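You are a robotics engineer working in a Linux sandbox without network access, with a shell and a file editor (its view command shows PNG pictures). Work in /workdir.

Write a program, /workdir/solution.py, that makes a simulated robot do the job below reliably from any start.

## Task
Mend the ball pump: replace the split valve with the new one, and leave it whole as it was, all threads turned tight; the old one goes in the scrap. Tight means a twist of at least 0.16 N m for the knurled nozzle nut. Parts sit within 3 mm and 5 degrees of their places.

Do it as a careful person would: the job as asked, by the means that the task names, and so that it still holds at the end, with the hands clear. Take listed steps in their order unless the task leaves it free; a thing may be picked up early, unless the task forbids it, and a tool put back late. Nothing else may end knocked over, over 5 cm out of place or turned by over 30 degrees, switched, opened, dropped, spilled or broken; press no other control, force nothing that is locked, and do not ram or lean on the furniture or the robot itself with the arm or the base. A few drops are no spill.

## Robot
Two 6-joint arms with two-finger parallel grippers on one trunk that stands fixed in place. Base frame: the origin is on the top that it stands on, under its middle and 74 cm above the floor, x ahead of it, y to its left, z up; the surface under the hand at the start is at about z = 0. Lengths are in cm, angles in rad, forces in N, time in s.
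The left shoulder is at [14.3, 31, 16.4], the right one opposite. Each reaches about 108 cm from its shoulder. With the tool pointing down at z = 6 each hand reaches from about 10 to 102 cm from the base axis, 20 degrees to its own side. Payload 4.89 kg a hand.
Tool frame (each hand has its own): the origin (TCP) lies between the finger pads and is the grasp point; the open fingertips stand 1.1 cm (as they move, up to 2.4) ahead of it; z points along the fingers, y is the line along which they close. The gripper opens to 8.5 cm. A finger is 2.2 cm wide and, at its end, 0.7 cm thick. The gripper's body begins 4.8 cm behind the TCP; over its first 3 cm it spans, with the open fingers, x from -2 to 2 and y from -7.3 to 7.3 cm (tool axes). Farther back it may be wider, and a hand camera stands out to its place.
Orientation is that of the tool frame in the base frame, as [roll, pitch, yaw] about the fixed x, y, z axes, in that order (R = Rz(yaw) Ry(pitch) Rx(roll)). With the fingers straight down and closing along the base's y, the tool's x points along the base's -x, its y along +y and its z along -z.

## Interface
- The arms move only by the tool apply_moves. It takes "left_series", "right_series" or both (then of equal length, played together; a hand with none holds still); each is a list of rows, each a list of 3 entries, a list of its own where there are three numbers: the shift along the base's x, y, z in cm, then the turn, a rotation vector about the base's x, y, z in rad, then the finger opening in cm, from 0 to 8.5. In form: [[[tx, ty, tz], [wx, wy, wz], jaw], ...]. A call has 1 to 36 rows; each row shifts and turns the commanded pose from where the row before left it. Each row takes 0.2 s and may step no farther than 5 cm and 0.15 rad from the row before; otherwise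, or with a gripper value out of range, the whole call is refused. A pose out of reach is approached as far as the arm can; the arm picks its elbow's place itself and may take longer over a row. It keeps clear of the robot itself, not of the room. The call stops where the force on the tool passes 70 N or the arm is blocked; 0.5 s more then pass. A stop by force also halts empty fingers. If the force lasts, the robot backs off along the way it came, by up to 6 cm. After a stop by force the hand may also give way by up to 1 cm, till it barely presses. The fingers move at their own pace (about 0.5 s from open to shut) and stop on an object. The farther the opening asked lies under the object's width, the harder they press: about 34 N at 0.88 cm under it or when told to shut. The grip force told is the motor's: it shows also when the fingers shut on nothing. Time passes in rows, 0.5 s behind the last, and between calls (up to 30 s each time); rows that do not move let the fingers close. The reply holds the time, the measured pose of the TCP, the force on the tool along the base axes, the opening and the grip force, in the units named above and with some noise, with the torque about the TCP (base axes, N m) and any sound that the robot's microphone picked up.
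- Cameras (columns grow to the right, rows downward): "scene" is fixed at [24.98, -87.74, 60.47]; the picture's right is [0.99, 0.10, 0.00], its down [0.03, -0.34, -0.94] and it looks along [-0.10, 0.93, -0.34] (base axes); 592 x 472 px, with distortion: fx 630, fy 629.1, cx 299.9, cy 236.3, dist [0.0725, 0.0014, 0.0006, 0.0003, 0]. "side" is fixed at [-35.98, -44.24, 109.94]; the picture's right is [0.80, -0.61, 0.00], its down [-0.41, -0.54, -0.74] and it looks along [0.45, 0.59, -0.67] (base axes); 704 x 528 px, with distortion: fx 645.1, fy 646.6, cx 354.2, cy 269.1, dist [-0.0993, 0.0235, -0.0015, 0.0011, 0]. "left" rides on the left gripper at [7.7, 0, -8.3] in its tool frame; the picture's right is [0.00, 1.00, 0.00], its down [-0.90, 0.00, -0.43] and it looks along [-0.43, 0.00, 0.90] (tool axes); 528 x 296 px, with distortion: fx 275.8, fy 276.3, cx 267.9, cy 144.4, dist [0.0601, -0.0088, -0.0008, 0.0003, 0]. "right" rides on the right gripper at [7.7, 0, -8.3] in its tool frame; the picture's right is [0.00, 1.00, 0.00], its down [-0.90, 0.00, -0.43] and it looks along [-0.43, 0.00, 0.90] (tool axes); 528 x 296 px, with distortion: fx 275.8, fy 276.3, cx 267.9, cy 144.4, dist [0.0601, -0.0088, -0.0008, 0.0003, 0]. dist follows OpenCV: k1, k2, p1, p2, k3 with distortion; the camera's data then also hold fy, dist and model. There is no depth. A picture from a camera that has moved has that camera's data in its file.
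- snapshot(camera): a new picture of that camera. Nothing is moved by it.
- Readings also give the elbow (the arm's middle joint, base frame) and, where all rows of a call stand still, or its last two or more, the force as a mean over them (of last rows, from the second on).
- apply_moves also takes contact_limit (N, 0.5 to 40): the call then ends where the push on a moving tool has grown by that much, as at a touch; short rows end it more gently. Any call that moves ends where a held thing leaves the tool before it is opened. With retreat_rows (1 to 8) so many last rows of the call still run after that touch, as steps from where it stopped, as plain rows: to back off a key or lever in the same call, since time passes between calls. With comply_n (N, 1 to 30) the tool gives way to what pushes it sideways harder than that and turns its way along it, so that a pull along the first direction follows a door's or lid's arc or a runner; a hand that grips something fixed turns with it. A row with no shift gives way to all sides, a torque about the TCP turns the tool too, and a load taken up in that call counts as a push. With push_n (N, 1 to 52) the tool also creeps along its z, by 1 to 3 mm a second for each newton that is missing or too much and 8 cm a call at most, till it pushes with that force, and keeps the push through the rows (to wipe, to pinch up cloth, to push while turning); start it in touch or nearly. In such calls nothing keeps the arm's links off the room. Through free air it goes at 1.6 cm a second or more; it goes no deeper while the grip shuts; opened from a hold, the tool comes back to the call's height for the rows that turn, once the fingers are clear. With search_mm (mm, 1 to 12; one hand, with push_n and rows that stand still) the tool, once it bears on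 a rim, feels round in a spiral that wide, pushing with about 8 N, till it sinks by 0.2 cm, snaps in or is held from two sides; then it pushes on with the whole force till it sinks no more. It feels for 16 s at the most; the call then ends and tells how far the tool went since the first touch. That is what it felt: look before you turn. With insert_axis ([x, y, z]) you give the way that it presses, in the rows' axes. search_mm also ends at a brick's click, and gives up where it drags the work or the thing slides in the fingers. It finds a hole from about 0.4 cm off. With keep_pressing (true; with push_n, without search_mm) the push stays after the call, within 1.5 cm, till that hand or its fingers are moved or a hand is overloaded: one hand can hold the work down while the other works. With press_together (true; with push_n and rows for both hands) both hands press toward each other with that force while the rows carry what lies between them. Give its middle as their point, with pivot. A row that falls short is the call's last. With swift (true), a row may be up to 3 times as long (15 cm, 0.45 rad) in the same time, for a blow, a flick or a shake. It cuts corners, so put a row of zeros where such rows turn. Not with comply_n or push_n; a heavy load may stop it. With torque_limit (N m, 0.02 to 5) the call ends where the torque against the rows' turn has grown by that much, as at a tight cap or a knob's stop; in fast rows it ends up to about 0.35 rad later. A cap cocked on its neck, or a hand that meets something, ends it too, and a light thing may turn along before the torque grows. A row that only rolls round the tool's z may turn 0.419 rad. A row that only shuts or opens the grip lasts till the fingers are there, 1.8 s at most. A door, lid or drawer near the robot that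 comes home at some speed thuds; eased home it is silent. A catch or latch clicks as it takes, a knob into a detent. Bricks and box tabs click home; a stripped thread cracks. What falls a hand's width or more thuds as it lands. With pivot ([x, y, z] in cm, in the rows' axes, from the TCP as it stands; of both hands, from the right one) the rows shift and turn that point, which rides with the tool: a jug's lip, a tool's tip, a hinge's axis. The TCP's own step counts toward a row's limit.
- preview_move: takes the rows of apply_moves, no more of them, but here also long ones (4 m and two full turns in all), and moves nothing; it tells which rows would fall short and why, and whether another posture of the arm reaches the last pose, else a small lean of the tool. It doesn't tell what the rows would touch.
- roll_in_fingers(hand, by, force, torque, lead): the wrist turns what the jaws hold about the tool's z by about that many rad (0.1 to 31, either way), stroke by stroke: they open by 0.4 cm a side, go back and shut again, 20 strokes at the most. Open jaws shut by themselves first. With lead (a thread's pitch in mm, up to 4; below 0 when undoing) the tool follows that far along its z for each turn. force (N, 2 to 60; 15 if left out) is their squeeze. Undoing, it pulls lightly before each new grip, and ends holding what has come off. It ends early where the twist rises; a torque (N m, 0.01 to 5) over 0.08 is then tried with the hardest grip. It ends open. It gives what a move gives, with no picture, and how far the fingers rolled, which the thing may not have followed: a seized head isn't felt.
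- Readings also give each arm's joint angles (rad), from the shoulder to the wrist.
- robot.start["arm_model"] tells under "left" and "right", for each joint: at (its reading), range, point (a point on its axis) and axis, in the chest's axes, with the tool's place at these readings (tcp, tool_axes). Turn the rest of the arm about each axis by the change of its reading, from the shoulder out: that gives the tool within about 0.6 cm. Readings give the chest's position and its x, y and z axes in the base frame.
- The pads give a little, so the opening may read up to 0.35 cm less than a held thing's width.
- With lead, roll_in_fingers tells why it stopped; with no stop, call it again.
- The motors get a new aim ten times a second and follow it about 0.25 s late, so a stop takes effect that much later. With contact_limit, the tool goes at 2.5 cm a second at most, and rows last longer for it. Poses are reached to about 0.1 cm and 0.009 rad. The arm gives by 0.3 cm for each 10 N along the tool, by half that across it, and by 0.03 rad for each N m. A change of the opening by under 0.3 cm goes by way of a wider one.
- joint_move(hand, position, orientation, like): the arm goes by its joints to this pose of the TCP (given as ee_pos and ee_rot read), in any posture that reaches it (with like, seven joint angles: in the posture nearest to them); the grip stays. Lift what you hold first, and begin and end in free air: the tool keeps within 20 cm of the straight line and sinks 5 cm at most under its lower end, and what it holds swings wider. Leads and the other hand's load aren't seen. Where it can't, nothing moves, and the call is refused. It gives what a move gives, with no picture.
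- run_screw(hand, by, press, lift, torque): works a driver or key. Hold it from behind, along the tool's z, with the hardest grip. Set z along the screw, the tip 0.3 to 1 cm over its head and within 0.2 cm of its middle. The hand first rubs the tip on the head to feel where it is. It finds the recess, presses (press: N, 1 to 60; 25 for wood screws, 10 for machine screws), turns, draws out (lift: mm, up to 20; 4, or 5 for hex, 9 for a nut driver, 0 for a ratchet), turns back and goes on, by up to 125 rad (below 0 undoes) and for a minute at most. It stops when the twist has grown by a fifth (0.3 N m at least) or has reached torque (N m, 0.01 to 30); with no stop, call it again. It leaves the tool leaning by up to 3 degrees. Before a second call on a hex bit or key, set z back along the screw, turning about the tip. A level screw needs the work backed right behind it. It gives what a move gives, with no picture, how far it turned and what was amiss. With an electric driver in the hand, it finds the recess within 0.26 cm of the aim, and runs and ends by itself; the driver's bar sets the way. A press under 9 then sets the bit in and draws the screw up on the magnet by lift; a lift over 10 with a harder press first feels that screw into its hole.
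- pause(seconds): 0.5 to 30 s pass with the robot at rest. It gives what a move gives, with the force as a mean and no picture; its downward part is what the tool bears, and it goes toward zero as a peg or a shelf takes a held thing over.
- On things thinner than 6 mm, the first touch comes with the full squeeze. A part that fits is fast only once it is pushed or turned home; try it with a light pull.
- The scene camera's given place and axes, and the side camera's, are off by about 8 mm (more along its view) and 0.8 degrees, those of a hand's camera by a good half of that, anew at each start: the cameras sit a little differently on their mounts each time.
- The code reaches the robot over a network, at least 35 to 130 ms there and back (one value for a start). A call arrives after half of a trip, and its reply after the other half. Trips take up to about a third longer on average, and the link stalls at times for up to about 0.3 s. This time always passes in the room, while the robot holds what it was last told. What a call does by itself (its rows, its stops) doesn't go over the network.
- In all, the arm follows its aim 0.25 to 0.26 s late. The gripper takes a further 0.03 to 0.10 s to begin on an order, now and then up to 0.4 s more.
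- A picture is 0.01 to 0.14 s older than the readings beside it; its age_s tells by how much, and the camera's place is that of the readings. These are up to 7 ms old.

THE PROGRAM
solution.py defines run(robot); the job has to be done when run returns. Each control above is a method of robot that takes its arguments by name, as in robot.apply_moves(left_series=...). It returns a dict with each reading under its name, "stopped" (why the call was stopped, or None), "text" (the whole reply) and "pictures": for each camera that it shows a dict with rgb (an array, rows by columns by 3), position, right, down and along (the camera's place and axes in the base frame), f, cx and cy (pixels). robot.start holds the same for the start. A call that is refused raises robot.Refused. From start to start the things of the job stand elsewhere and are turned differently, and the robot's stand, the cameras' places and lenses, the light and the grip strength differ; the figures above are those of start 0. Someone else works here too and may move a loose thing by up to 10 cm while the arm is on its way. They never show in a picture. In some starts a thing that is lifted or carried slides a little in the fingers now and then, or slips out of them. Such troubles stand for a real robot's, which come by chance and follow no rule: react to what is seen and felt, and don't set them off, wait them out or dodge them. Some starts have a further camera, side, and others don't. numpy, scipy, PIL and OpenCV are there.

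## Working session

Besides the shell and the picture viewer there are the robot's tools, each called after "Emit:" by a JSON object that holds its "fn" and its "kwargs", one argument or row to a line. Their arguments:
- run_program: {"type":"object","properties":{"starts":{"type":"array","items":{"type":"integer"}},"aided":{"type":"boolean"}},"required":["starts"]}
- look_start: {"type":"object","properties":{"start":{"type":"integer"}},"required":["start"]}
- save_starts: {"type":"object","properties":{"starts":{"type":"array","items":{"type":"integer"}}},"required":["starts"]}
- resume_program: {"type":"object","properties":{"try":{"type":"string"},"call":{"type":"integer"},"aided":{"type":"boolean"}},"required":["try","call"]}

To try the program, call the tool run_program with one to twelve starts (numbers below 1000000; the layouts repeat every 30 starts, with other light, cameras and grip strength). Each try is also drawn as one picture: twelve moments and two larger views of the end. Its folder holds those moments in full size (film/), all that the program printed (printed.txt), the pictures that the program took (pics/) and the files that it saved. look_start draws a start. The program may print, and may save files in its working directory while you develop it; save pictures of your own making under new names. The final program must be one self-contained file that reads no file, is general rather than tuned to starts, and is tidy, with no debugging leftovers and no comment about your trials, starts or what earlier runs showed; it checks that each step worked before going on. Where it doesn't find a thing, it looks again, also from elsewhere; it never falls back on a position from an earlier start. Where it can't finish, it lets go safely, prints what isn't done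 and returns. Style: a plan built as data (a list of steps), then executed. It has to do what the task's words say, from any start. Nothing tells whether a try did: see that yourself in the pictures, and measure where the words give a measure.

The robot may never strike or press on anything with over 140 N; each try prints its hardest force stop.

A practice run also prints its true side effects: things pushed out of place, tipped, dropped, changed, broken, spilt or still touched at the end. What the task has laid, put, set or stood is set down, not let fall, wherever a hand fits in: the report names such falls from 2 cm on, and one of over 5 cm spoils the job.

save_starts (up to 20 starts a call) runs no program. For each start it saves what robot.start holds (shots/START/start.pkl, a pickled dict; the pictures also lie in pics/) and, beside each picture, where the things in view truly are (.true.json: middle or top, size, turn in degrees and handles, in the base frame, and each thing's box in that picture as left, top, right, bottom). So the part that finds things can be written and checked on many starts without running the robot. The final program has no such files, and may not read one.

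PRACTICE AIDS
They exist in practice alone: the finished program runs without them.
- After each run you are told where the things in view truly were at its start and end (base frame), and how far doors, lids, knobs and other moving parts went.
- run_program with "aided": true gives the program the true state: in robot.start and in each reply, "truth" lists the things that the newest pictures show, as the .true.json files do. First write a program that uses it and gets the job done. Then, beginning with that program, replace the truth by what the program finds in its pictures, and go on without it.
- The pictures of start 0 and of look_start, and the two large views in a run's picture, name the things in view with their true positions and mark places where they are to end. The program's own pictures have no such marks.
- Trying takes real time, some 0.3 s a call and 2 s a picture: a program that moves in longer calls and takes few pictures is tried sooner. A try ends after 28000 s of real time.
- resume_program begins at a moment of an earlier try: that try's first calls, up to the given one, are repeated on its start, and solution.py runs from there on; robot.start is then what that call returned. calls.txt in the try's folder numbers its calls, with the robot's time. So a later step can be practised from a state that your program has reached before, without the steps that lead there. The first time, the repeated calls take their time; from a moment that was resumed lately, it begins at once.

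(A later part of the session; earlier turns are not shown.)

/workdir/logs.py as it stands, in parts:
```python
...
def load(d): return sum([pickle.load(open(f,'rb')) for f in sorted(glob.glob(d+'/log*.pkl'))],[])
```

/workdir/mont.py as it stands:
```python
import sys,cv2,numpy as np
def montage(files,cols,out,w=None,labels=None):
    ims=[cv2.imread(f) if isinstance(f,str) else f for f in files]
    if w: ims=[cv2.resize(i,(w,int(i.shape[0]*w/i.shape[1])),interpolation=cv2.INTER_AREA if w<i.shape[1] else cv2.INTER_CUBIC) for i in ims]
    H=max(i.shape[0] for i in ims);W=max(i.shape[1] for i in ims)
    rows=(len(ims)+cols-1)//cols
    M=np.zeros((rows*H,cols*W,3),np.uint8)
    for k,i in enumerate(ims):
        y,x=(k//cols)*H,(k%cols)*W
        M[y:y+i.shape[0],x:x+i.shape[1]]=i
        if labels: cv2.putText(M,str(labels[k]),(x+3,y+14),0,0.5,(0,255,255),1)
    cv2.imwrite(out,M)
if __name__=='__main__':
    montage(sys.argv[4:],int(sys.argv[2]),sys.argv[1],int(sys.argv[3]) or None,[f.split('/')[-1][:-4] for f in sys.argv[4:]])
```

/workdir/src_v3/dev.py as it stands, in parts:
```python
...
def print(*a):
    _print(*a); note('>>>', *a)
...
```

Emit:
{"fn": "run_program", "kwargs": {
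  "starts": [300,301,302,303,304,305,306,307,308,309]
}}

```text
start 300: the program ran to its end; ended at 570 s after 220 calls; force stops 0; side effects: none; picture: runs/037_start300/film.png
truly, at the start (base frame, cm): valve middle [3.9, 17.6, 1.2], turned 80.0 degrees; pump nozzle middle [17.0, 20.0, 17.3], turned -90.0 degrees; knurled nozzle nut middle [17.0, 20.0, 14.8], turned -90.0 degrees; scrap top [24.1, 37.3, 0.4], turned -75.0 degrees; leaflet middle [44.9, 20.0, 13.3], turned -89.0 degrees; pump body middle [17.0, 20.0, 7.9], turned -90.0 degrees; insulating tape middle [53.0, -12.0, 1.0], turned -90.0 degrees; scrap tray middle [24.1, 37.3, 1.4], turned -75.0 degrees
truly, at the end (base frame, cm): valve middle [17.0, 20.0, 14.8], turned 86.0 degrees; pump nozzle middle [17.0, 20.0, 17.3], turned -87.0 degrees; knurled nozzle nut middle [17.0, 20.0, 14.8], turned -142.0 degrees; split valve middle [24.1, 37.3, 1.6], turned -89.0 degrees; scrap top [24.1, 37.3, 0.4], turned -75.0 degrees; leaflet middle [44.9, 20.0, 13.3], turned -89.0 degrees; insulating tape middle [53.0, -12.0, 1.0], turned -90.0 degrees
The pump is mended and the split valve is in the scrap.

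start 301: the program ran to its end; ended at 545 s after 213 calls; force stops 0; side effects: none; picture: runs/037_start301/film.png
truly, at the start (base frame, cm): valve middle [15.8, 5.0, 1.2], turned 38.0 degrees; pump nozzle middle [17.0, 20.0, 17.3], turned -90.0 degrees; knurled nozzle nut middle [17.0, 20.0, 14.8], turned -90.0 degrees; scrap top [4.3, 24.9, 0.4], turned 111.0 degrees; leaflet middle [45.4, 19.5, 13.3], turned -93.0 degrees; pump body middle [17.0, 20.0, 7.9], turned -90.0 degrees; insulating tape middle [53.0, -12.0, 1.0], turned -90.0 degrees
truly, at the end (base frame, cm): valve middle [17.0, 20.0, 14.8], turned 71.0 degrees; pump nozzle middle [17.0, 20.0, 17.3], turned -89.0 degrees; knurled nozzle nut middle [17.0, 20.0, 14.8], turned -148.0 degrees; split valve middle [4.2, 25.0, 1.6], turned -89.0 degrees; scrap top [4.3, 24.9, 0.4], turned 111.0 degrees; leaflet middle [45.4, 19.5, 13.3], turned -93.0 degrees; insulating tape middle [53.0, -12.0, 1.0], turned -90.0 degrees
The pump is mended and the split valve is in the scrap.

start 302: the program ran to its end; ended at 585 s after 220 calls; force stops 0; side effects: none; picture: runs/037_start302/film.png
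truly, at the start (base frame, cm): valve middle [2.6, 25.7, 1.2], turned -15.0 degrees; pump nozzle middle [17.0, 20.0, 17.3], turned -90.0 degrees; knurled nozzle nut middle [17.0, 20.0, 14.8], turned -90.0 degrees; wiring chart middle [51.4, -45.0, 13.3], turned -90.0 degrees; insulating tape middle [53.0, -12.0, 1.0], turned -90.0 degrees; yellow plug middle [18.9, -28.2, 0.7], turned -90.0 degrees; yellow plug middle [18.9, -22.8, 0.7], turned -90.0 degrees; blue plug middle [18.9, -35.8, 0.7], turned -90.0 degrees
truly, at the end (base frame, cm): valve middle [17.0, 20.0, 14.8], turned -31.0 degrees; pump nozzle middle [17.0, 20.0, 17.3], turned -92.0 degrees; knurled nozzle nut middle [17.0, 20.0, 14.8], turned -175.0 degrees; split valve middle [20.5, 36.6, 1.6], turned 57.0 degrees; scrap top [19.3, 36.4, 0.4], turned -77.0 degrees; leaflet middle [44.5, 20.9, 13.3], turned -79.0 degrees; insulating tape middle [53.0, -12.0, 1.0], turned -90.0 degrees
Setback: the nozzle has slipped out of the fingers.
The pump is mended and the split valve is in the scrap.

start 303: the program ran to its end; ended at 552 s after 205 calls; force stops 0; side effects: none; picture: runs/037_start303/film.png
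truly, at the start (base frame, cm): valve middle [9.6, 16.0, 1.2], turned -14.0 degrees; pump nozzle middle [17.0, 25.0, 17.3], turned -90.0 degrees; knurled nozzle nut middle [17.0, 25.0, 14.8], turned -90.0 degrees; scrap top [18.8, 39.6, 0.4], turned -86.0 degrees; wiring chart middle [51.4, -40.0, 13.3], turned -90.0 degrees; leaflet middle [39.9, 26.2, 13.3], turned -94.0 degrees; insulating tape middle [53.0, -7.0, 1.0], turned -90.0 degrees; pump body middle [17.0, 25.0, 7.9], turned -90.0 degrees; blue plug middle [18.9, -30.8, 0.7], turned -90.0 degrees; yellow plug middle [18.9, -23.2, 0.7], turned -90.0 degrees; yellow plug middle [18.9, -17.8, 0.7], turned -90.0 degrees; scrap tray middle [18.8, 39.6, 1.4], turned -86.0 degrees
truly, at the end (base frame, cm): valve middle [17.0, 25.0, 14.8], turned -11.0 degrees; pump nozzle middle [17.0, 25.0, 17.3], turned -91.0 degrees; knurled nozzle nut middle [17.0, 25.0, 14.8], turned -151.0 degrees; split valve middle [18.7, 39.9, 1.6], turned -42.0 degrees; scrap top [18.8, 39.6, 0.4], turned -86.0 degrees; insulating tape middle [53.0, -7.0, 1.0], turned -90.0 degrees; leaflet middle [39.9, 26.2, 13.3], turned -94.0 degrees
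The pump is mended and the split valve is in the scrap.

start 304: the program ran to its end; ended at 551 s after 225 calls; force stops 0; side effects: none; picture: runs/037_start304/film.png
truly, at the start (base frame, cm): valve middle [17.4, 36.1, 1.2], turned 1.0 degrees; pump nozzle middle [17.0, 20.0, 17.3], turned -90.0 degrees; knurled nozzle nut middle [17.0, 20.0, 14.8], turned -90.0 degrees; scrap top [29.6, 27.4, 0.4], turned -78.0 degrees; leaflet middle [49.8, 24.3, 13.3], turned -94.0 degrees
truly, at the end (base frame, cm): pump nozzle middle [17.0, 20.0, 17.3], turned -88.0 degrees; knurled nozzle nut middle [17.0, 20.0, 14.8], turned -140.0 degrees; split valve middle [29.7, 27.4, 1.6], turned -105.0 degrees; scrap top [29.6, 27.4, 0.4], turned -78.0 degrees; leaflet middle [49.8, 24.3, 13.3], turned -94.0 degrees; insulating tape middle [53.0, -12.0, 1.0], turned -90.0 degrees
The pump is mended and the split valve is in the scrap.

start 305: the program ran to its end; ended at 549 s after 212 calls; force stops 0; side effects: none; picture: runs/037_start305/film.png
truly, at the start (base frame, cm): valve middle [24.6, 28.0, 1.2], turned 69.0 degrees; pump nozzle middle [17.0, 20.0, 17.3], turned -90.0 degrees; knurled nozzle nut middle [17.0, 20.0, 14.8], turned -90.0 degrees; scrap top [21.7, 39.1, 0.4], turned -68.0 degrees; wiring chart middle [51.4, -45.0, 13.3], turned -90.0 degrees; insulating tape middle [53.0, -12.0, 1.0], turned -90.0 degrees; leaflet middle [46.1, 15.6, 13.3], turned -74.0 degrees; scrap tray middle [21.7, 39.1, 1.4], turned -68.0 degrees
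truly, at the end (base frame, cm): valve middle [17.0, 20.0, 14.8], turned 56.0 degrees; pump nozzle middle [17.0, 20.0, 17.3], turned -89.0 degrees; knurled nozzle nut middle [17.0, 20.0, 14.8], turned -141.0 degrees; split valve middle [21.7, 39.3, 1.6], turned -125.0 degrees; scrap top [21.7, 39.2, 0.4], turned -68.0 degrees; leaflet middle [46.1, 15.6, 13.3], turned -74.0 degrees; insulating tape middle [53.0, -12.0, 1.0], turned -90.0 degrees
The pump is mended and the split valve is in the scrap.

start 306: the program ran to its end; ended at 559 s after 206 calls; force stops 0; side effects: none; picture: runs/037_start306/film.png
truly, at the start (base frame, cm): valve middle [24.8, 19.4, 1.2], turned -62.0 degrees; pump nozzle middle [17.0, 20.0, 17.3], turned -90.0 degrees; knurled nozzle nut middle [17.0, 20.0, 14.8], turned -90.0 degrees; scrap top [18.5, 36.3, 0.4], turned -92.0 degrees; wiring chart middle [51.4, -45.0, 13.3], turned -90.0 degrees; insulating tape middle [53.0, -12.0, 1.0], turned -90.0 degrees; leaflet middle [40.8, 20.8, 13.3], turned -82.0 degrees
truly, at the end (base frame, cm): valve middle [17.0, 20.0, 14.8], turned -119.0 degrees; pump nozzle middle [16.9, 20.0, 17.3], turned -90.0 degrees; knurled nozzle nut middle [17.0, 20.0, 14.8], turned -151.0 degrees; split valve middle [18.4, 36.6, 1.6], turned -30.0 degrees; scrap top [18.6, 36.3, 0.4], turned -92.0 degrees; leaflet middle [40.8, 20.8, 13.3], turned -82.0 degrees; insulating tape middle [53.0, -12.0, 1.0], turned -90.0 degrees
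The pump is mended and the split valve is in the scrap.

start 307: the program ran to its end; ended at 552 s after 206 calls; force stops 0; side effects: none; picture: runs/037_start307/film.png
truly, at the start (base frame, cm): valve middle [15.6, 7.1, 1.2], turned -164.0 degrees; pump nozzle middle [17.0, 20.0, 17.3], turned -90.0 degrees; knurled nozzle nut middle [17.0, 20.0, 14.8], turned -90.0 degrees; scrap top [22.1, 40.7, 0.4], turned -101.0 degrees; leaflet middle [41.2, 19.3, 13.3], turned -92.0 degrees; pump body middle [17.0, 20.0, 7.9], turned -90.0 degrees; insulating tape middle [53.0, -12.0, 1.0], turned -90.0 degrees
truly, at the end (base frame, cm): valve middle [17.0, 20.0, 14.8], turned -137.0 degrees; pump nozzle middle [17.0, 20.0, 17.3], turned -89.0 degrees; knurled nozzle nut middle [17.0, 20.0, 14.8], turned -152.0 degrees; split valve middle [22.2, 41.0, 1.6], turned -105.0 degrees; scrap top [22.1, 40.7, 0.4], turned -101.0 degrees; leaflet middle [41.2, 19.3, 13.3], turned -92.0 degrees; insulating tape middle [53.0, -12.0, 1.0], turned -90.0 degrees
The pump is mended and the split valve is in the scrap.

start 308: the program ran to its end; ended at 568 s after 238 calls; force stops 0; side effects: none; picture: runs/037_start308/film.png
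truly, at the start (base frame, cm): valve middle [3.9, 9.1, 1.2], turned -79.0 degrees; pump nozzle middle [17.0, 20.0, 17.3], turned -90.0 degrees; knurled nozzle nut middle [17.0, 20.0, 14.8], turned -90.0 degrees; scrap top [21.5, 40.4, 0.4], turned -61.0 degrees; ream of paper middle [-5.0, 84.8, 38.3], turned 2.0 degrees; wiring chart middle [51.4, -45.0, 13.3], turned -90.0 degrees; insulating tape middle [53.0, -12.0, 1.0], turned -90.0 degrees
truly, at the end (base frame, cm): valve middle [17.0, 20.0, 14.8], turned -76.0 degrees; pump nozzle middle [17.0, 20.0, 17.3], turned -88.0 degrees; knurled nozzle nut middle [17.0, 20.0, 14.8], turned -168.0 degrees; split valve middle [21.6, 40.5, 1.6], turned -121.0 degrees; scrap top [21.6, 40.3, 0.4], turned -61.0 degrees; ream of paper middle [-5.0, 84.8, 38.3], turned 2.0 degrees; leaflet middle [44.2, 25.9, 13.3], turned -81.0 degrees; insulating tape middle [53.0, -12.0, 1.0], turned -90.0 degrees
The pump is mended and the split valve is in the scrap.

start 309: the program ran to its end; ended at 552 s after 211 calls; force stops 0; side effects: none; picture: runs/037_start309/film.png
truly, at the start (base frame, cm): valve middle [28.2, 23.0, 1.2], turned 142.0 degrees; pump nozzle middle [17.0, 20.0, 17.3], turned -90.0 degrees; knurled nozzle nut middle [17.0, 20.0, 14.8], turned -90.0 degrees; leaflet middle [44.4, 24.0, 13.3], turned -92.0 degrees; pump body middle [17.0, 20.0, 7.9], turned -90.0 degrees
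truly, at the end (base frame, cm): valve middle [17.0, 20.0, 14.8], turned 167.0 degrees; pump nozzle middle [16.9, 20.0, 17.3], turned -91.0 degrees; knurled nozzle nut middle [17.0, 20.0, 14.8], turned -149.0 degrees; split valve middle [22.5, 36.2, 1.6], turned -91.0 degrees; scrap top [22.5, 36.2, 0.4], turned -59.0 degrees; leaflet middle [44.4, 24.0, 13.3], turned -92.0 degrees; insulating tape middle [53.0, -12.0, 1.0], turned -90.0 degrees
The pump is mended and the split valve is in the scrap.
```

Emit:
{"fn": "run_program", "kwargs": {
  "starts": [310,311,312,313,314,315,316,317,318,319]
}}

```text
start 310: the program ran to its end; ended at 521 s after 205 calls; force stops 0; side effects: none; picture: runs/038_start310/film.png
truly, at the start (base frame, cm): valve middle [24.3, 27.1, 1.2], turned -25.0 degrees; pump nozzle middle [17.0, 20.0, 17.3], turned -90.0 degrees; knurled nozzle nut middle [17.0, 20.0, 14.8], turned -90.0 degrees; scrap top [20.6, 39.6, 0.4], turned -84.0 degrees; ream of paper middle [-5.0, 84.8, 38.3], turned 2.0 degrees; wiring chart middle [51.4, -45.0, 13.3], turned -90.0 degrees; insulating tape middle [53.0, -12.0, 1.0], turned -90.0 degrees
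truly, at the end (base frame, cm): valve middle [17.0, 20.0, 14.8], turned -48.0 degrees; pump nozzle middle [17.0, 20.0, 17.3], turned -85.0 degrees; knurled nozzle nut middle [17.0, 20.0, 14.8], turned -149.0 degrees; split valve middle [21.6, 39.7, 1.6], turned 46.0 degrees; scrap top [20.6, 39.7, 0.4], turned -84.0 degrees; ream of paper middle [-5.0, 84.8, 38.3], turned 2.0 degrees; leaflet middle [42.0, 25.5, 13.3], turned -84.0 degrees; insulating tape middle [53.0, -12.0, 1.0], turned -90.0 degrees
The pump is mended and the split valve is in the scrap.

start 311: the program ran to its end; ended at 546 s after 205 calls; force stops 0; side effects: none; picture: runs/038_start311/film.png
truly, at the start (base frame, cm): valve middle [21.9, 9.8, 1.2], turned -103.0 degrees; pump nozzle middle [17.0, 20.0, 17.3], turned -90.0 degrees; knurled nozzle nut middle [17.0, 20.0, 14.8], turned -90.0 degrees; scrap top [2.5, 19.2, 0.4], turned -167.0 degrees; leaflet middle [38.1, 21.3, 13.3], turned -99.0 degrees; insulating tape middle [53.0, -12.0, 1.0], turned -90.0 degrees; pump body middle [17.0, 20.0, 7.9], turned -90.0 degrees
truly, at the end (base frame, cm): valve middle [17.0, 20.0, 14.8], turned -59.0 degrees; pump nozzle middle [17.0, 20.0, 17.3], turned -83.0 degrees; knurled nozzle nut middle [17.0, 20.0, 14.8], turned -149.0 degrees; split valve middle [2.2, 20.5, 1.6], turned -89.0 degrees; scrap top [2.5, 19.2, 0.4], turned -167.0 degrees; leaflet middle [38.1, 21.3, 13.3], turned -99.0 degrees; insulating tape middle [53.0, -12.0, 1.0], turned -90.0 degrees
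The pump is mended and the split valve is in the scrap.

start 312: the program ran to its end; ended at 559 s after 207 calls; force stops 0; side effects: none; picture: runs/038_start312/film.png
truly, at the start (base frame, cm): valve middle [13.5, 29.4, 1.2], turned -168.0 degrees; pump nozzle middle [17.0, 20.0, 17.3], turned -90.0 degrees; knurled nozzle nut middle [17.0, 20.0, 14.8], turned -90.0 degrees; scrap top [2.0, 23.8, 0.4], turned 89.0 degrees; leaflet middle [37.9, 22.2, 13.3], turned -97.0 degrees; pump body middle [17.0, 20.0, 7.9], turned -90.0 degrees
truly, at the end (base frame, cm): valve middle [17.0, 20.0, 14.8], turned 112.0 degrees; pump nozzle middle [17.0, 20.0, 17.3], turned -94.0 degrees; knurled nozzle nut middle [17.0, 20.0, 14.8], turned -140.0 degrees; split valve middle [2.0, 23.8, 1.6], turned -110.0 degrees; scrap top [2.0, 23.8, 0.4], turned 89.0 degrees; leaflet middle [37.9, 22.2, 13.3], turned -97.0 degrees; insulating tape middle [53.0, -12.0, 1.0], turned -90.0 degrees
The pump is mended and the split valve is in the scrap.

start 313: the program ran to its end; ended at 516 s after 209 calls; force stops 0; side effects: none; picture: runs/038_start313/film.png
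truly, at the start (base frame, cm): valve middle [26.7, 14.1, 1.2], turned 161.0 degrees; pump nozzle middle [17.0, 20.0, 17.3], turned -90.0 degrees; knurled nozzle nut middle [17.0, 20.0, 14.8], turned -90.0 degrees; scrap top [23.4, 38.0, 0.4], turned -92.0 degrees; leaflet middle [41.0, 18.0, 13.3], turned -89.0 degrees; pump body middle [17.0, 20.0, 7.9], turned -90.0 degrees; insulating tape middle [53.0, -12.0, 1.0], turned -90.0 degrees; scrap tray middle [23.4, 38.0, 1.4], turned -92.0 degrees
truly, at the end (base frame, cm): valve middle [17.0, 20.0, 14.8], turned -163.0 degrees; pump nozzle middle [17.0, 20.0, 17.3], turned -77.0 degrees; knurled nozzle nut middle [17.0, 20.0, 14.8], turned -152.0 degrees; split valve middle [23.6, 38.1, 1.6], turned -121.0 degrees; scrap top [23.4, 37.9, 0.4], turned -92.0 degrees; leaflet middle [41.0, 18.0, 13.3], turned -89.0 degrees; insulating tape middle [53.0, -12.0, 1.0], turned -90.0 degrees
The pump is mended and the split valve is in the scrap.

start 314: the program ran to its end; ended at 547 s after 206 calls; force stops 0; side effects: none; picture: runs/038_start314/film.png
truly, at the start (base frame, cm): valve middle [9.6, 10.0, 1.2], turned -57.0 degrees; pump nozzle middle [17.0, 20.0, 17.3], turned -90.0 degrees; knurled nozzle nut middle [17.0, 20.0, 14.8], turned -90.0 degrees; scrap top [20.6, 41.6, 0.4], turned -85.0 degrees; wiring chart middle [51.4, -45.0, 13.3], turned -90.0 degrees; insulating tape middle [53.0, -12.0, 1.0], turned -90.0 degrees; leaflet middle [39.9, 25.6, 13.3], turned -90.0 degrees
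truly, at the end (base frame, cm): valve middle [17.0, 20.0, 14.8], turned -98.0 degrees; pump nozzle middle [17.0, 19.9, 17.3], turned -93.0 degrees; knurled nozzle nut middle [17.0, 20.0, 14.8], turned -153.0 degrees; split valve middle [20.6, 41.6, 1.6], turned -30.0 degrees; scrap top [20.6, 41.6, 0.4], turned -85.0 degrees; leaflet middle [39.9, 25.6, 13.3], turned -90.0 degrees; insulating tape middle [53.0, -12.0, 1.0], turned -90.0 degrees
The pump is mended and the split valve is in the scrap.

start 315: the program ran to its end; ended at 547 s after 216 calls; force stops 0; side effects: none; picture: runs/038_start315/film.png
truly, at the start (base frame, cm): valve middle [4.1, 23.5, 1.2], turned 10.0 degrees; pump nozzle middle [17.0, 20.0, 17.3], turned -90.0 degrees; knurled nozzle nut middle [17.0, 20.0, 14.8], turned -90.0 degrees; scrap top [17.4, 34.8, 0.4], turned -90.0 degrees; wiring chart middle [51.4, -45.0, 13.3], turned -90.0 degrees; insulating tape middle [53.0, -12.0, 1.0], turned -90.0 degrees
truly, at the end (base frame, cm): valve middle [17.0, 20.0, 14.8], turned -32.0 degrees; pump nozzle middle [17.0, 20.0, 17.3], turned -88.0 degrees; knurled nozzle nut middle [17.0, 20.0, 14.8], turned -142.0 degrees; split valve middle [18.7, 32.7, 1.6], turned -150.0 degrees; scrap top [17.4, 34.8, 0.4], turned -90.0 degrees; leaflet middle [46.5, 19.0, 13.3], turned -82.0 degrees; insulating tape middle [53.0, -12.0, 1.0], turned -90.0 degrees
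The pump is mended and the split valve is in the scrap.

start 316: the program ran to its end; ended at 570 s after 239 calls; force stops 0; side effects: none; picture: runs/038_start316/film.png
truly, at the start (base frame, cm): valve middle [8.9, 17.7, 1.2], turned -157.0 degrees; pump nozzle middle [17.0, 25.0, 17.3], turned -90.0 degrees; knurled nozzle nut middle [17.0, 25.0, 14.8], turned -90.0 degrees; scrap top [23.7, 40.6, 0.4], turned -94.0 degrees; leaflet middle [42.9, 30.7, 13.3], turned -83.0 degrees; insulating tape middle [53.0, -7.0, 1.0], turned -90.0 degrees
truly, at the end (base frame, cm): valve middle [17.0, 25.0, 14.8], turned -154.0 degrees; pump nozzle middle [17.0, 25.0, 17.3], turned -86.0 degrees; knurled nozzle nut middle [17.0, 25.0, 14.8], turned -127.0 degrees; split valve middle [23.7, 40.7, 1.6], turned -89.0 degrees; scrap top [23.7, 40.7, 0.4], turned -94.0 degrees; insulating tape middle [53.0, -7.0, 1.0], turned -90.0 degrees
The pump is mended and the split valve is in the scrap.

start 317: the program ran to its end; ended at 776 s after 347 calls; force stops 0; side effects: none; picture: runs/038_start317/film.png
truly, at the start (base frame, cm): valve middle [5.7, 12.4, 1.2], turned -56.0 degrees; pump nozzle middle [17.0, 20.0, 17.3], turned -90.0 degrees; knurled nozzle nut middle [17.0, 20.0, 14.8], turned -90.0 degrees; scrap top [22.9, 35.7, 0.4], turned -108.0 degrees; leaflet middle [47.4, 20.5, 13.3], turned -97.0 degrees; insulating tape middle [53.0, -12.0, 1.0], turned -90.0 degrees
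truly, at the end (base frame, cm): valve middle [17.0, 20.0, 14.8], turned -10.0 degrees; pump nozzle middle [17.0, 20.0, 17.3], turned -60.0 degrees; knurled nozzle nut middle [17.0, 20.0, 14.8], turned -28.0 degrees; split valve middle [23.0, 35.8, 1.6], turned -92.0 degrees; scrap top [22.9, 35.7, 0.4], turned -108.0 degrees; leaflet middle [47.4, 20.5, 13.3], turned -97.0 degrees; insulating tape middle [53.0, -12.0, 1.0], turned -90.0 degrees
Setback: the nozzle nut has slipped out of the fingers.
The pump is mended and the split valve is in the scrap.

start 318: the program ran to its end; ended at 617 s after 243 calls; force stops 0; side effects: none; picture: runs/038_start318/film.png
truly, at the start (base frame, cm): valve middle [4.9, 9.3, 1.2], turned 131.0 degrees; pump nozzle middle [17.0, 20.0, 17.3], turned -90.0 degrees; knurled nozzle nut middle [17.0, 20.0, 14.8], turned -90.0 degrees; scrap top [19.3, 38.6, 0.4], turned -89.0 degrees; wiring chart middle [51.4, -45.0, 13.3], turned -90.0 degrees; insulating tape middle [53.0, -12.0, 1.0], turned -90.0 degrees
truly, at the end (base frame, cm): valve middle [17.0, 20.0, 14.8], turned 150.0 degrees; pump nozzle middle [17.0, 20.0, 17.3], turned -89.0 degrees; knurled nozzle nut middle [17.0, 20.0, 14.8], turned -76.0 degrees; split valve middle [19.1, 38.9, 1.6], turned -32.0 degrees; scrap top [19.3, 38.6, 0.4], turned -89.0 degrees; leaflet middle [43.6, 16.7, 13.3], turned -70.0 degrees; insulating tape middle [53.0, -12.0, 1.0], turned -90.0 degrees
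The pump is mended and the split valve is in the scrap.

start 319: the program ran to its end; ended at 509 s after 203 calls; force stops 0; side effects: none; picture: runs/038_start319/film.png
truly, at the start (base frame, cm): valve middle [17.2, 29.5, 1.2], turned 77.0 degrees; pump nozzle middle [17.0, 20.0, 17.3], turned -90.0 degrees; knurled nozzle nut middle [17.0, 20.0, 14.8], turned -90.0 degrees; scrap top [2.2, 21.9, 0.4], turned 76.0 degrees; ream of paper middle [-5.0, 84.8, 38.3], turned 2.0 degrees; leaflet middle [49.3, 14.5, 13.3], turned -88.0 degrees; pump body middle [17.0, 20.0, 7.9], turned -90.0 degrees; insulating tape middle [53.0, -12.0, 1.0], turned -90.0 degrees
truly, at the end (base frame, cm): valve middle [17.0, 20.0, 14.8], turned 108.0 degrees; pump nozzle middle [17.0, 20.0, 17.3], turned -93.0 degrees; knurled nozzle nut middle [17.0, 20.0, 14.8], turned -153.0 degrees; split valve middle [2.2, 22.1, 1.6], turned -92.0 degrees; scrap top [2.2, 21.9, 0.4], turned 76.0 degrees; ream of paper middle [-5.0, 84.8, 38.3], turned 2.0 degrees; leaflet middle [49.3, 14.5, 13.3], turned -88.0 degrees; insulating tape middle [53.0, -12.0, 1.0], turned -90.0 degrees
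The pump is mended and the split valve is in the scrap.
```

Emit:
{"fn": "run_program", "kwargs": {
  "starts": [320,321,322,323,324,325,326,327,328,329]
}}

```text
start 320: the program ran to its end; ended at 531 s after 203 calls; force stops 0; side effects: none; picture: runs/039_start320/film.png
truly, at the start (base frame, cm): valve middle [3.5, 24.7, 1.2], turned -157.0 degrees; pump nozzle middle [17.0, 20.0, 17.3], turned -90.0 degrees; knurled nozzle nut middle [17.0, 20.0, 14.8], turned -90.0 degrees; scrap top [27.2, 35.3, 0.4], turned -83.0 degrees; leaflet middle [46.7, 26.6, 13.3], turned -95.0 degrees; insulating tape middle [53.0, -12.0, 1.0], turned -90.0 degrees; pump body middle [17.0, 20.0, 7.9], turned -90.0 degrees; scrap tray middle [27.2, 35.3, 1.4], turned -83.0 degrees
truly, at the end (base frame, cm): valve middle [17.0, 20.0, 14.8], turned -152.0 degrees; pump nozzle middle [17.0, 20.0, 17.3], turned -95.0 degrees; knurled nozzle nut middle [17.0, 20.0, 14.8], turned -166.0 degrees; split valve middle [27.2, 35.2, 1.6], turned -103.0 degrees; scrap top [27.2, 35.3, 0.4], turned -83.0 degrees; insulating tape middle [53.0, -12.0, 1.0], turned -90.0 degrees
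The pump is mended and the split valve is in the scrap.

start 321: the program ran to its end; ended at 509 s after 204 calls; force stops 0; side effects: none; picture: runs/039_start321/film.png
truly, at the start (base frame, cm): valve middle [11.2, 8.8, 1.2], turned -138.0 degrees; pump nozzle middle [17.0, 20.0, 17.3], turned -90.0 degrees; knurled nozzle nut middle [17.0, 20.0, 14.8], turned -90.0 degrees; scrap top [25.7, 37.2, 0.4], turned -76.0 degrees; leaflet middle [44.4, 22.8, 13.3], turned -86.0 degrees; pump body middle [17.0, 20.0, 7.9], turned -90.0 degrees; scrap tray middle [25.7, 37.2, 1.4], turned -76.0 degrees; insulating tape middle [53.0, -12.0, 1.0], turned -90.0 degrees
truly, at the end (base frame, cm): valve middle [17.0, 20.0, 14.8], turned -143.0 degrees; pump nozzle middle [17.0, 20.0, 17.3], turned -85.0 degrees; knurled nozzle nut middle [17.0, 20.0, 14.8], turned -141.0 degrees; split valve middle [25.8, 37.3, 1.6], turned -108.0 degrees; scrap top [25.7, 37.2, 0.4], turned -76.0 degrees; leaflet middle [44.4, 22.8, 13.3], turned -86.0 degrees; insulating tape middle [53.0, -12.0, 1.0], turned -90.0 degrees
The pump is mended and the split valve is in the scrap.

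start 322: the program ran to its end; ended at 701 s after 287 calls; force stops 0; side effects: none; picture: runs/039_start322/film.png
truly, at the start (base frame, cm): valve middle [28.9, 29.9, 1.2], turned 162.0 degrees; pump nozzle middle [17.0, 20.0, 17.3], turned -90.0 degrees; knurled nozzle nut middle [17.0, 20.0, 14.8], turned -90.0 degrees; scrap top [22.1, 38.9, 0.4], turned -93.0 degrees; leaflet middle [46.4, 24.0, 13.3], turned -95.0 degrees; pump body middle [17.0, 20.0, 7.9], turned -90.0 degrees
truly, at the end (base frame, cm): valve middle [17.0, 20.0, 14.8], turned 162.0 degrees; pump nozzle middle [17.0, 20.0, 17.3], turned -62.0 degrees; knurled nozzle nut middle [17.0, 20.0, 14.8], turned -166.0 degrees; split valve middle [22.1, 39.0, 1.6], turned -119.0 degrees; scrap top [22.1, 38.9, 0.4], turned -93.0 degrees; leaflet middle [46.4, 24.0, 13.3], turned -95.0 degrees; insulating tape middle [53.0, -12.0, 1.0], turned -90.0 degrees
Setback: the nozzle has slipped out of the fingers.
Setback: the nozzle has slipped out of the fingers.
The pump is mended and the split valve is in the scrap.

start 323: the program ran to its end; ended at 1170 s after 547 calls; force stops 0; side effects: none; picture: runs/039_start323/film.png
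truly, at the start (base frame, cm): valve middle [22.7, 25.0, 1.2], turned 161.0 degrees; pump nozzle middle [17.0, 20.0, 17.3], turned -90.0 degrees; knurled nozzle nut middle [17.0, 20.0, 14.8], turned -90.0 degrees; scrap top [17.9, 37.5, 0.4], turned -96.0 degrees; ream of paper middle [-5.0, 84.8, 38.3], turned 2.0 degrees; wiring chart middle [51.4, -45.0, 13.3], turned -90.0 degrees; insulating tape middle [53.0, -12.0, 1.0], turned -90.0 degrees; yellow plug middle [18.9, -28.2, 0.7], turned -90.0 degrees; yellow plug middle [18.9, -22.8, 0.7], turned -90.0 degrees; blue plug middle [18.9, -35.8, 0.7], turned -90.0 degrees
truly, at the end (base frame, cm): valve middle [17.0, 20.0, 14.8], turned -76.0 degrees; pump nozzle middle [17.0, 20.0, 17.3], turned -3.0 degrees; knurled nozzle nut middle [17.0, 20.0, 14.8], turned -149.0 degrees; split valve middle [18.7, 37.3, 1.6], turned 11.0 degrees; scrap top [18.0, 37.5, 0.4], turned -96.0 degrees; ream of paper middle [-5.0, 84.8, 38.3], turned 2.0 degrees; leaflet middle [40.4, 24.3, 13.3], turned -84.0 degrees; insulating tape middle [53.0, -12.0, 1.0], turned -90.0 degrees
Setback: the new valve has slipped out of the fingers.
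Setback: the nozzle has slipped out of the fingers.
Setback: the nozzle is nowhere to be seen.
Setback: the nozzle is nowhere to be seen.
The pump is mended and the split valve is in the scrap.

start 324: the program ran to its end; ended at 565 s after 228 calls; force stops 0; side effects: none; picture: runs/039_start324/film.png
truly, at the start (base frame, cm): valve middle [7.8, 7.1, 1.2], turned -62.0 degrees; pump nozzle middle [17.0, 20.0, 17.3], turned -90.0 degrees; knurled nozzle nut middle [17.0, 20.0, 14.8], turned -90.0 degrees; scrap top [19.7, 37.6, 0.4], turned -94.0 degrees; wiring chart middle [51.4, -45.0, 13.3], turned -90.0 degrees; insulating tape middle [53.0, -12.0, 1.0], turned -90.0 degrees
truly, at the end (base frame, cm): valve middle [17.0, 20.0, 14.8], turned -47.0 degrees; pump nozzle middle [17.0, 20.0, 17.3], turned -93.0 degrees; knurled nozzle nut middle [17.0, 20.0, 14.8], turned -134.0 degrees; split valve middle [20.7, 37.5, 1.6], turned 29.0 degrees; scrap top [19.7, 37.6, 0.4], turned -94.0 degrees; leaflet middle [45.1, 21.0, 13.3], turned -109.0 degrees; insulating tape middle [53.0, -12.0, 1.0], turned -90.0 degrees
The pump is mended and the split valve is in the scrap.

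start 325: the program ran to its end; ended at 587 s after 229 calls; force stops 0; side effects: none; picture: runs/039_start325/film.png
truly, at the start (base frame, cm): valve middle [9.8, 30.2, 1.2], turned -32.0 degrees; pump nozzle middle [17.0, 20.0, 17.3], turned -90.0 degrees; knurled nozzle nut middle [17.0, 20.0, 14.8], turned -90.0 degrees; scrap top [23.1, 39.8, 0.4], turned -124.0 degrees; leaflet middle [43.2, 22.0, 13.3], turned -93.0 degrees; scrap tray middle [23.1, 39.8, 1.4], turned -124.0 degrees; pump body middle [17.0, 20.0, 7.9], turned -90.0 degrees
truly, at the end (base frame, cm): valve middle [17.0, 20.0, 14.8], turned -3.0 degrees; pump nozzle middle [17.0, 20.0, 17.3], turned -98.0 degrees; knurled nozzle nut middle [17.0, 20.0, 14.8], turned -157.0 degrees; split valve middle [23.2, 40.0, 1.6], turned -97.0 degrees; scrap top [23.1, 39.8, 0.4], turned -124.0 degrees; leaflet middle [43.2, 22.0, 13.3], turned -93.0 degrees; insulating tape middle [53.0, -12.0, 1.0], turned -90.0 degrees
The pump is mended and the split valve is in the scrap.

start 326: the program ran to its end; ended at 578 s after 229 calls; force stops 0; side effects: none; picture: runs/039_start326/film.png
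truly, at the start (base frame, cm): valve middle [11.7, 5.2, 1.2], turned 85.0 degrees; pump nozzle middle [17.0, 20.0, 17.3], turned -90.0 degrees; knurled nozzle nut middle [17.0, 20.0, 14.8], turned -90.0 degrees; scrap top [20.2, 40.1, 0.4], turned -109.0 degrees; wiring chart middle [51.4, -45.0, 13.3], turned -90.0 degrees; insulating tape middle [53.0, -12.0, 1.0], turned -90.0 degrees
truly, at the end (base frame, cm): valve middle [17.0, 19.9, 14.8], turned 166.0 degrees; pump nozzle middle [17.0, 20.0, 17.3], turned -102.0 degrees; knurled nozzle nut middle [17.0, 20.0, 14.8], turned -150.0 degrees; split valve middle [21.1, 39.8, 1.6], turned -30.0 degrees; scrap top [20.2, 40.1, 0.4], turned -109.0 degrees; leaflet middle [37.9, 15.6, 13.3], turned -89.0 degrees; insulating tape middle [53.0, -12.0, 1.0], turned -90.0 degrees
The pump is mended and the split valve is in the scrap.

start 327: the program ran to its end; ended at 552 s after 218 calls; force stops 0; side effects: none; picture: runs/039_start327/film.png
truly, at the start (base frame, cm): valve middle [9.1, 23.1, 1.2], turned -116.0 degrees; pump nozzle middle [17.0, 20.0, 17.3], turned -90.0 degrees; knurled nozzle nut middle [17.0, 20.0, 14.8], turned -90.0 degrees; scrap top [25.3, 35.1, 0.4], turned -115.0 degrees; leaflet middle [44.8, 13.8, 13.3], turned -91.0 degrees; scrap tray middle [25.3, 35.1, 1.4], turned -115.0 degrees; insulating tape middle [53.0, -12.0, 1.0], turned -90.0 degrees; pump body middle [17.0, 20.0, 7.9], turned -90.0 degrees
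truly, at the end (base frame, cm): valve middle [17.0, 20.0, 14.8], turned -53.0 degrees; pump nozzle middle [17.0, 20.0, 17.3], turned -75.0 degrees; knurled nozzle nut middle [17.0, 20.0, 14.8], turned -153.0 degrees; split valve middle [25.3, 35.2, 1.6], turned -107.0 degrees; scrap top [25.3, 35.1, 0.4], turned -115.0 degrees; leaflet middle [44.8, 13.8, 13.3], turned -91.0 degrees; insulating tape middle [53.0, -12.0, 1.0], turned -90.0 degrees
The pump is mended and the split valve is in the scrap.

start 328: the program ran to its end; ended at 753 s after 351 calls; force stops 0; side effects: none; picture: runs/039_start328/film.png
truly, at the start (base frame, cm): valve middle [25.3, 25.4, 1.2], turned 62.0 degrees; pump nozzle middle [17.0, 20.0, 17.3], turned -90.0 degrees; knurled nozzle nut middle [17.0, 20.0, 14.8], turned -90.0 degrees; scrap top [1.1, 21.8, 0.4], turned -85.0 degrees; leaflet middle [45.1, 19.2, 13.3], turned -102.0 degrees; insulating tape middle [53.0, -12.0, 1.0], turned -90.0 degrees; pump body middle [17.0, 20.0, 7.9], turned -90.0 degrees
truly, at the end (base frame, cm): valve middle [17.0, 20.0, 14.8], turned 54.0 degrees; pump nozzle middle [17.0, 20.0, 17.3], turned -65.0 degrees; knurled nozzle nut middle [17.0, 20.0, 14.8], turned 164.0 degrees; split valve middle [1.1, 21.9, 1.6], turned -89.0 degrees; scrap top [1.1, 21.8, 0.4], turned -85.0 degrees; leaflet middle [45.1, 19.2, 13.3], turned -102.0 degrees; insulating tape middle [53.0, -12.0, 1.0], turned -90.0 degrees
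Setback: the nozzle has slipped out of the fingers.
Setback: the nozzle has slipped out of the fingers.
The pump is mended and the split valve is in the scrap.

start 329: the program ran to its end; ended at 549 s after 232 calls; force stops 0; side effects: none; picture: runs/039_start329/film.png
truly, at the start (base frame, cm): valve middle [24.4, 29.4, 1.2], turned 78.0 degrees; pump nozzle middle [17.0, 20.0, 17.3], turned -90.0 degrees; knurled nozzle nut middle [17.0, 20.0, 14.8], turned -90.0 degrees; scrap top [26.1, 39.2, 0.4], turned -118.0 degrees; ream of paper middle [-5.0, 84.8, 38.3], turned 2.0 degrees; leaflet middle [49.5, 19.8, 13.3], turned -86.0 degrees; insulating tape middle [53.0, -12.0, 1.0], turned -90.0 degrees
truly, at the end (base frame, cm): valve middle [17.0, 20.0, 14.8], turned 62.0 degrees; pump nozzle middle [17.0, 20.0, 17.3], turned -88.0 degrees; knurled nozzle nut middle [17.0, 20.0, 14.8], turned -151.0 degrees; split valve middle [26.1, 39.3, 1.6], turned -146.0 degrees; scrap top [26.1, 39.2, 0.4], turned -118.0 degrees; ream of paper middle [-5.0, 84.8, 38.3], turned 2.0 degrees; leaflet middle [49.5, 19.8, 13.3], turned -86.0 degrees; insulating tape middle [53.0, -12.0, 1.0], turned -90.0 degrees
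Setback: the split valve has slipped out of the fingers.
The pump is mended and the split valve is in the scrap.
```

```bash
cd /workdir && cat > t28.py <<'E'
import glob,json,cv2,numpy as np,sys
from mont import montage
ims=[];lab=[]
for d in sorted(sum([glob.glob(p) for p in sys.argv[1:]],[])):
    n=int(d.split('start')[1]); top=np.array([17,25 if n%30 in (3,16) else 20,15.8]); best=None
    for f in sorted(glob.glob(d+'/pics/*_right.json')):
        j=json.load(open(f)); q=np.array([j['right'],j['down'],j['along']])@(top-j['position'])
        if not 17<q[2]<22 or abs(q[0])>1.5 or abs(q[1]+1.9)>1.5: continue
        u,v=int(j['cx']+j['f']*q[0]/q[2]),int(j['cy']+j['f']*q[1]/q[2]); im=cv2.imread(f[:-4]+'png')[v-32:v+32,u-32:u+32].astype(float)
        g=((im[...,1]>1.4*im[...,2]+5)&(im[...,1]>1.1*im[...,0])).sum()
        if g>150: best=im
    if best is None: best=np.zeros((64,64,3))
    ims.append(cv2.resize((255*(best/255)**0.7).astype(np.uint8),None,fx=2.6,fy=2.6,interpolation=cv2.INTER_CUBIC)); lab.append(n)
montage(ims,8,'v/a.png',None,lab)
E
python3 t28.py 'runs/03[789]_*'; python3 - <<'E'
import glob,cv2,numpy as np
d='/workdir/runs/039_start323'
fs=sorted(glob.glob(d+'/pics/*_right.png')); print(len(fs))
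ims=[]
for f in fs[48:]:
    im=cv2.imread(f); im=(255*(im/255.)**0.7).astype(np.uint8); im=cv2.resize(im,(300,168),interpolation=cv2.INTER_AREA)
    cv2.putText(im,f.split('/')[-1][:3],(3,14),0,0.5,(0,255,255),1); ims.append(im)
def sheet(L,name,c=6):
    L=L+[np.zeros_like(L[0])]*(-len(L)%c)
    cv2.imwrite(name,np.vstack([np.hstack(L[i:i+c]) for i in range(0,len(L),c)]))
for k in range(0,len(ims),48): sheet(ims[k:k+48],'/workdir/v/s323_%d.png'%(k//48))
E
```

```text
133
```

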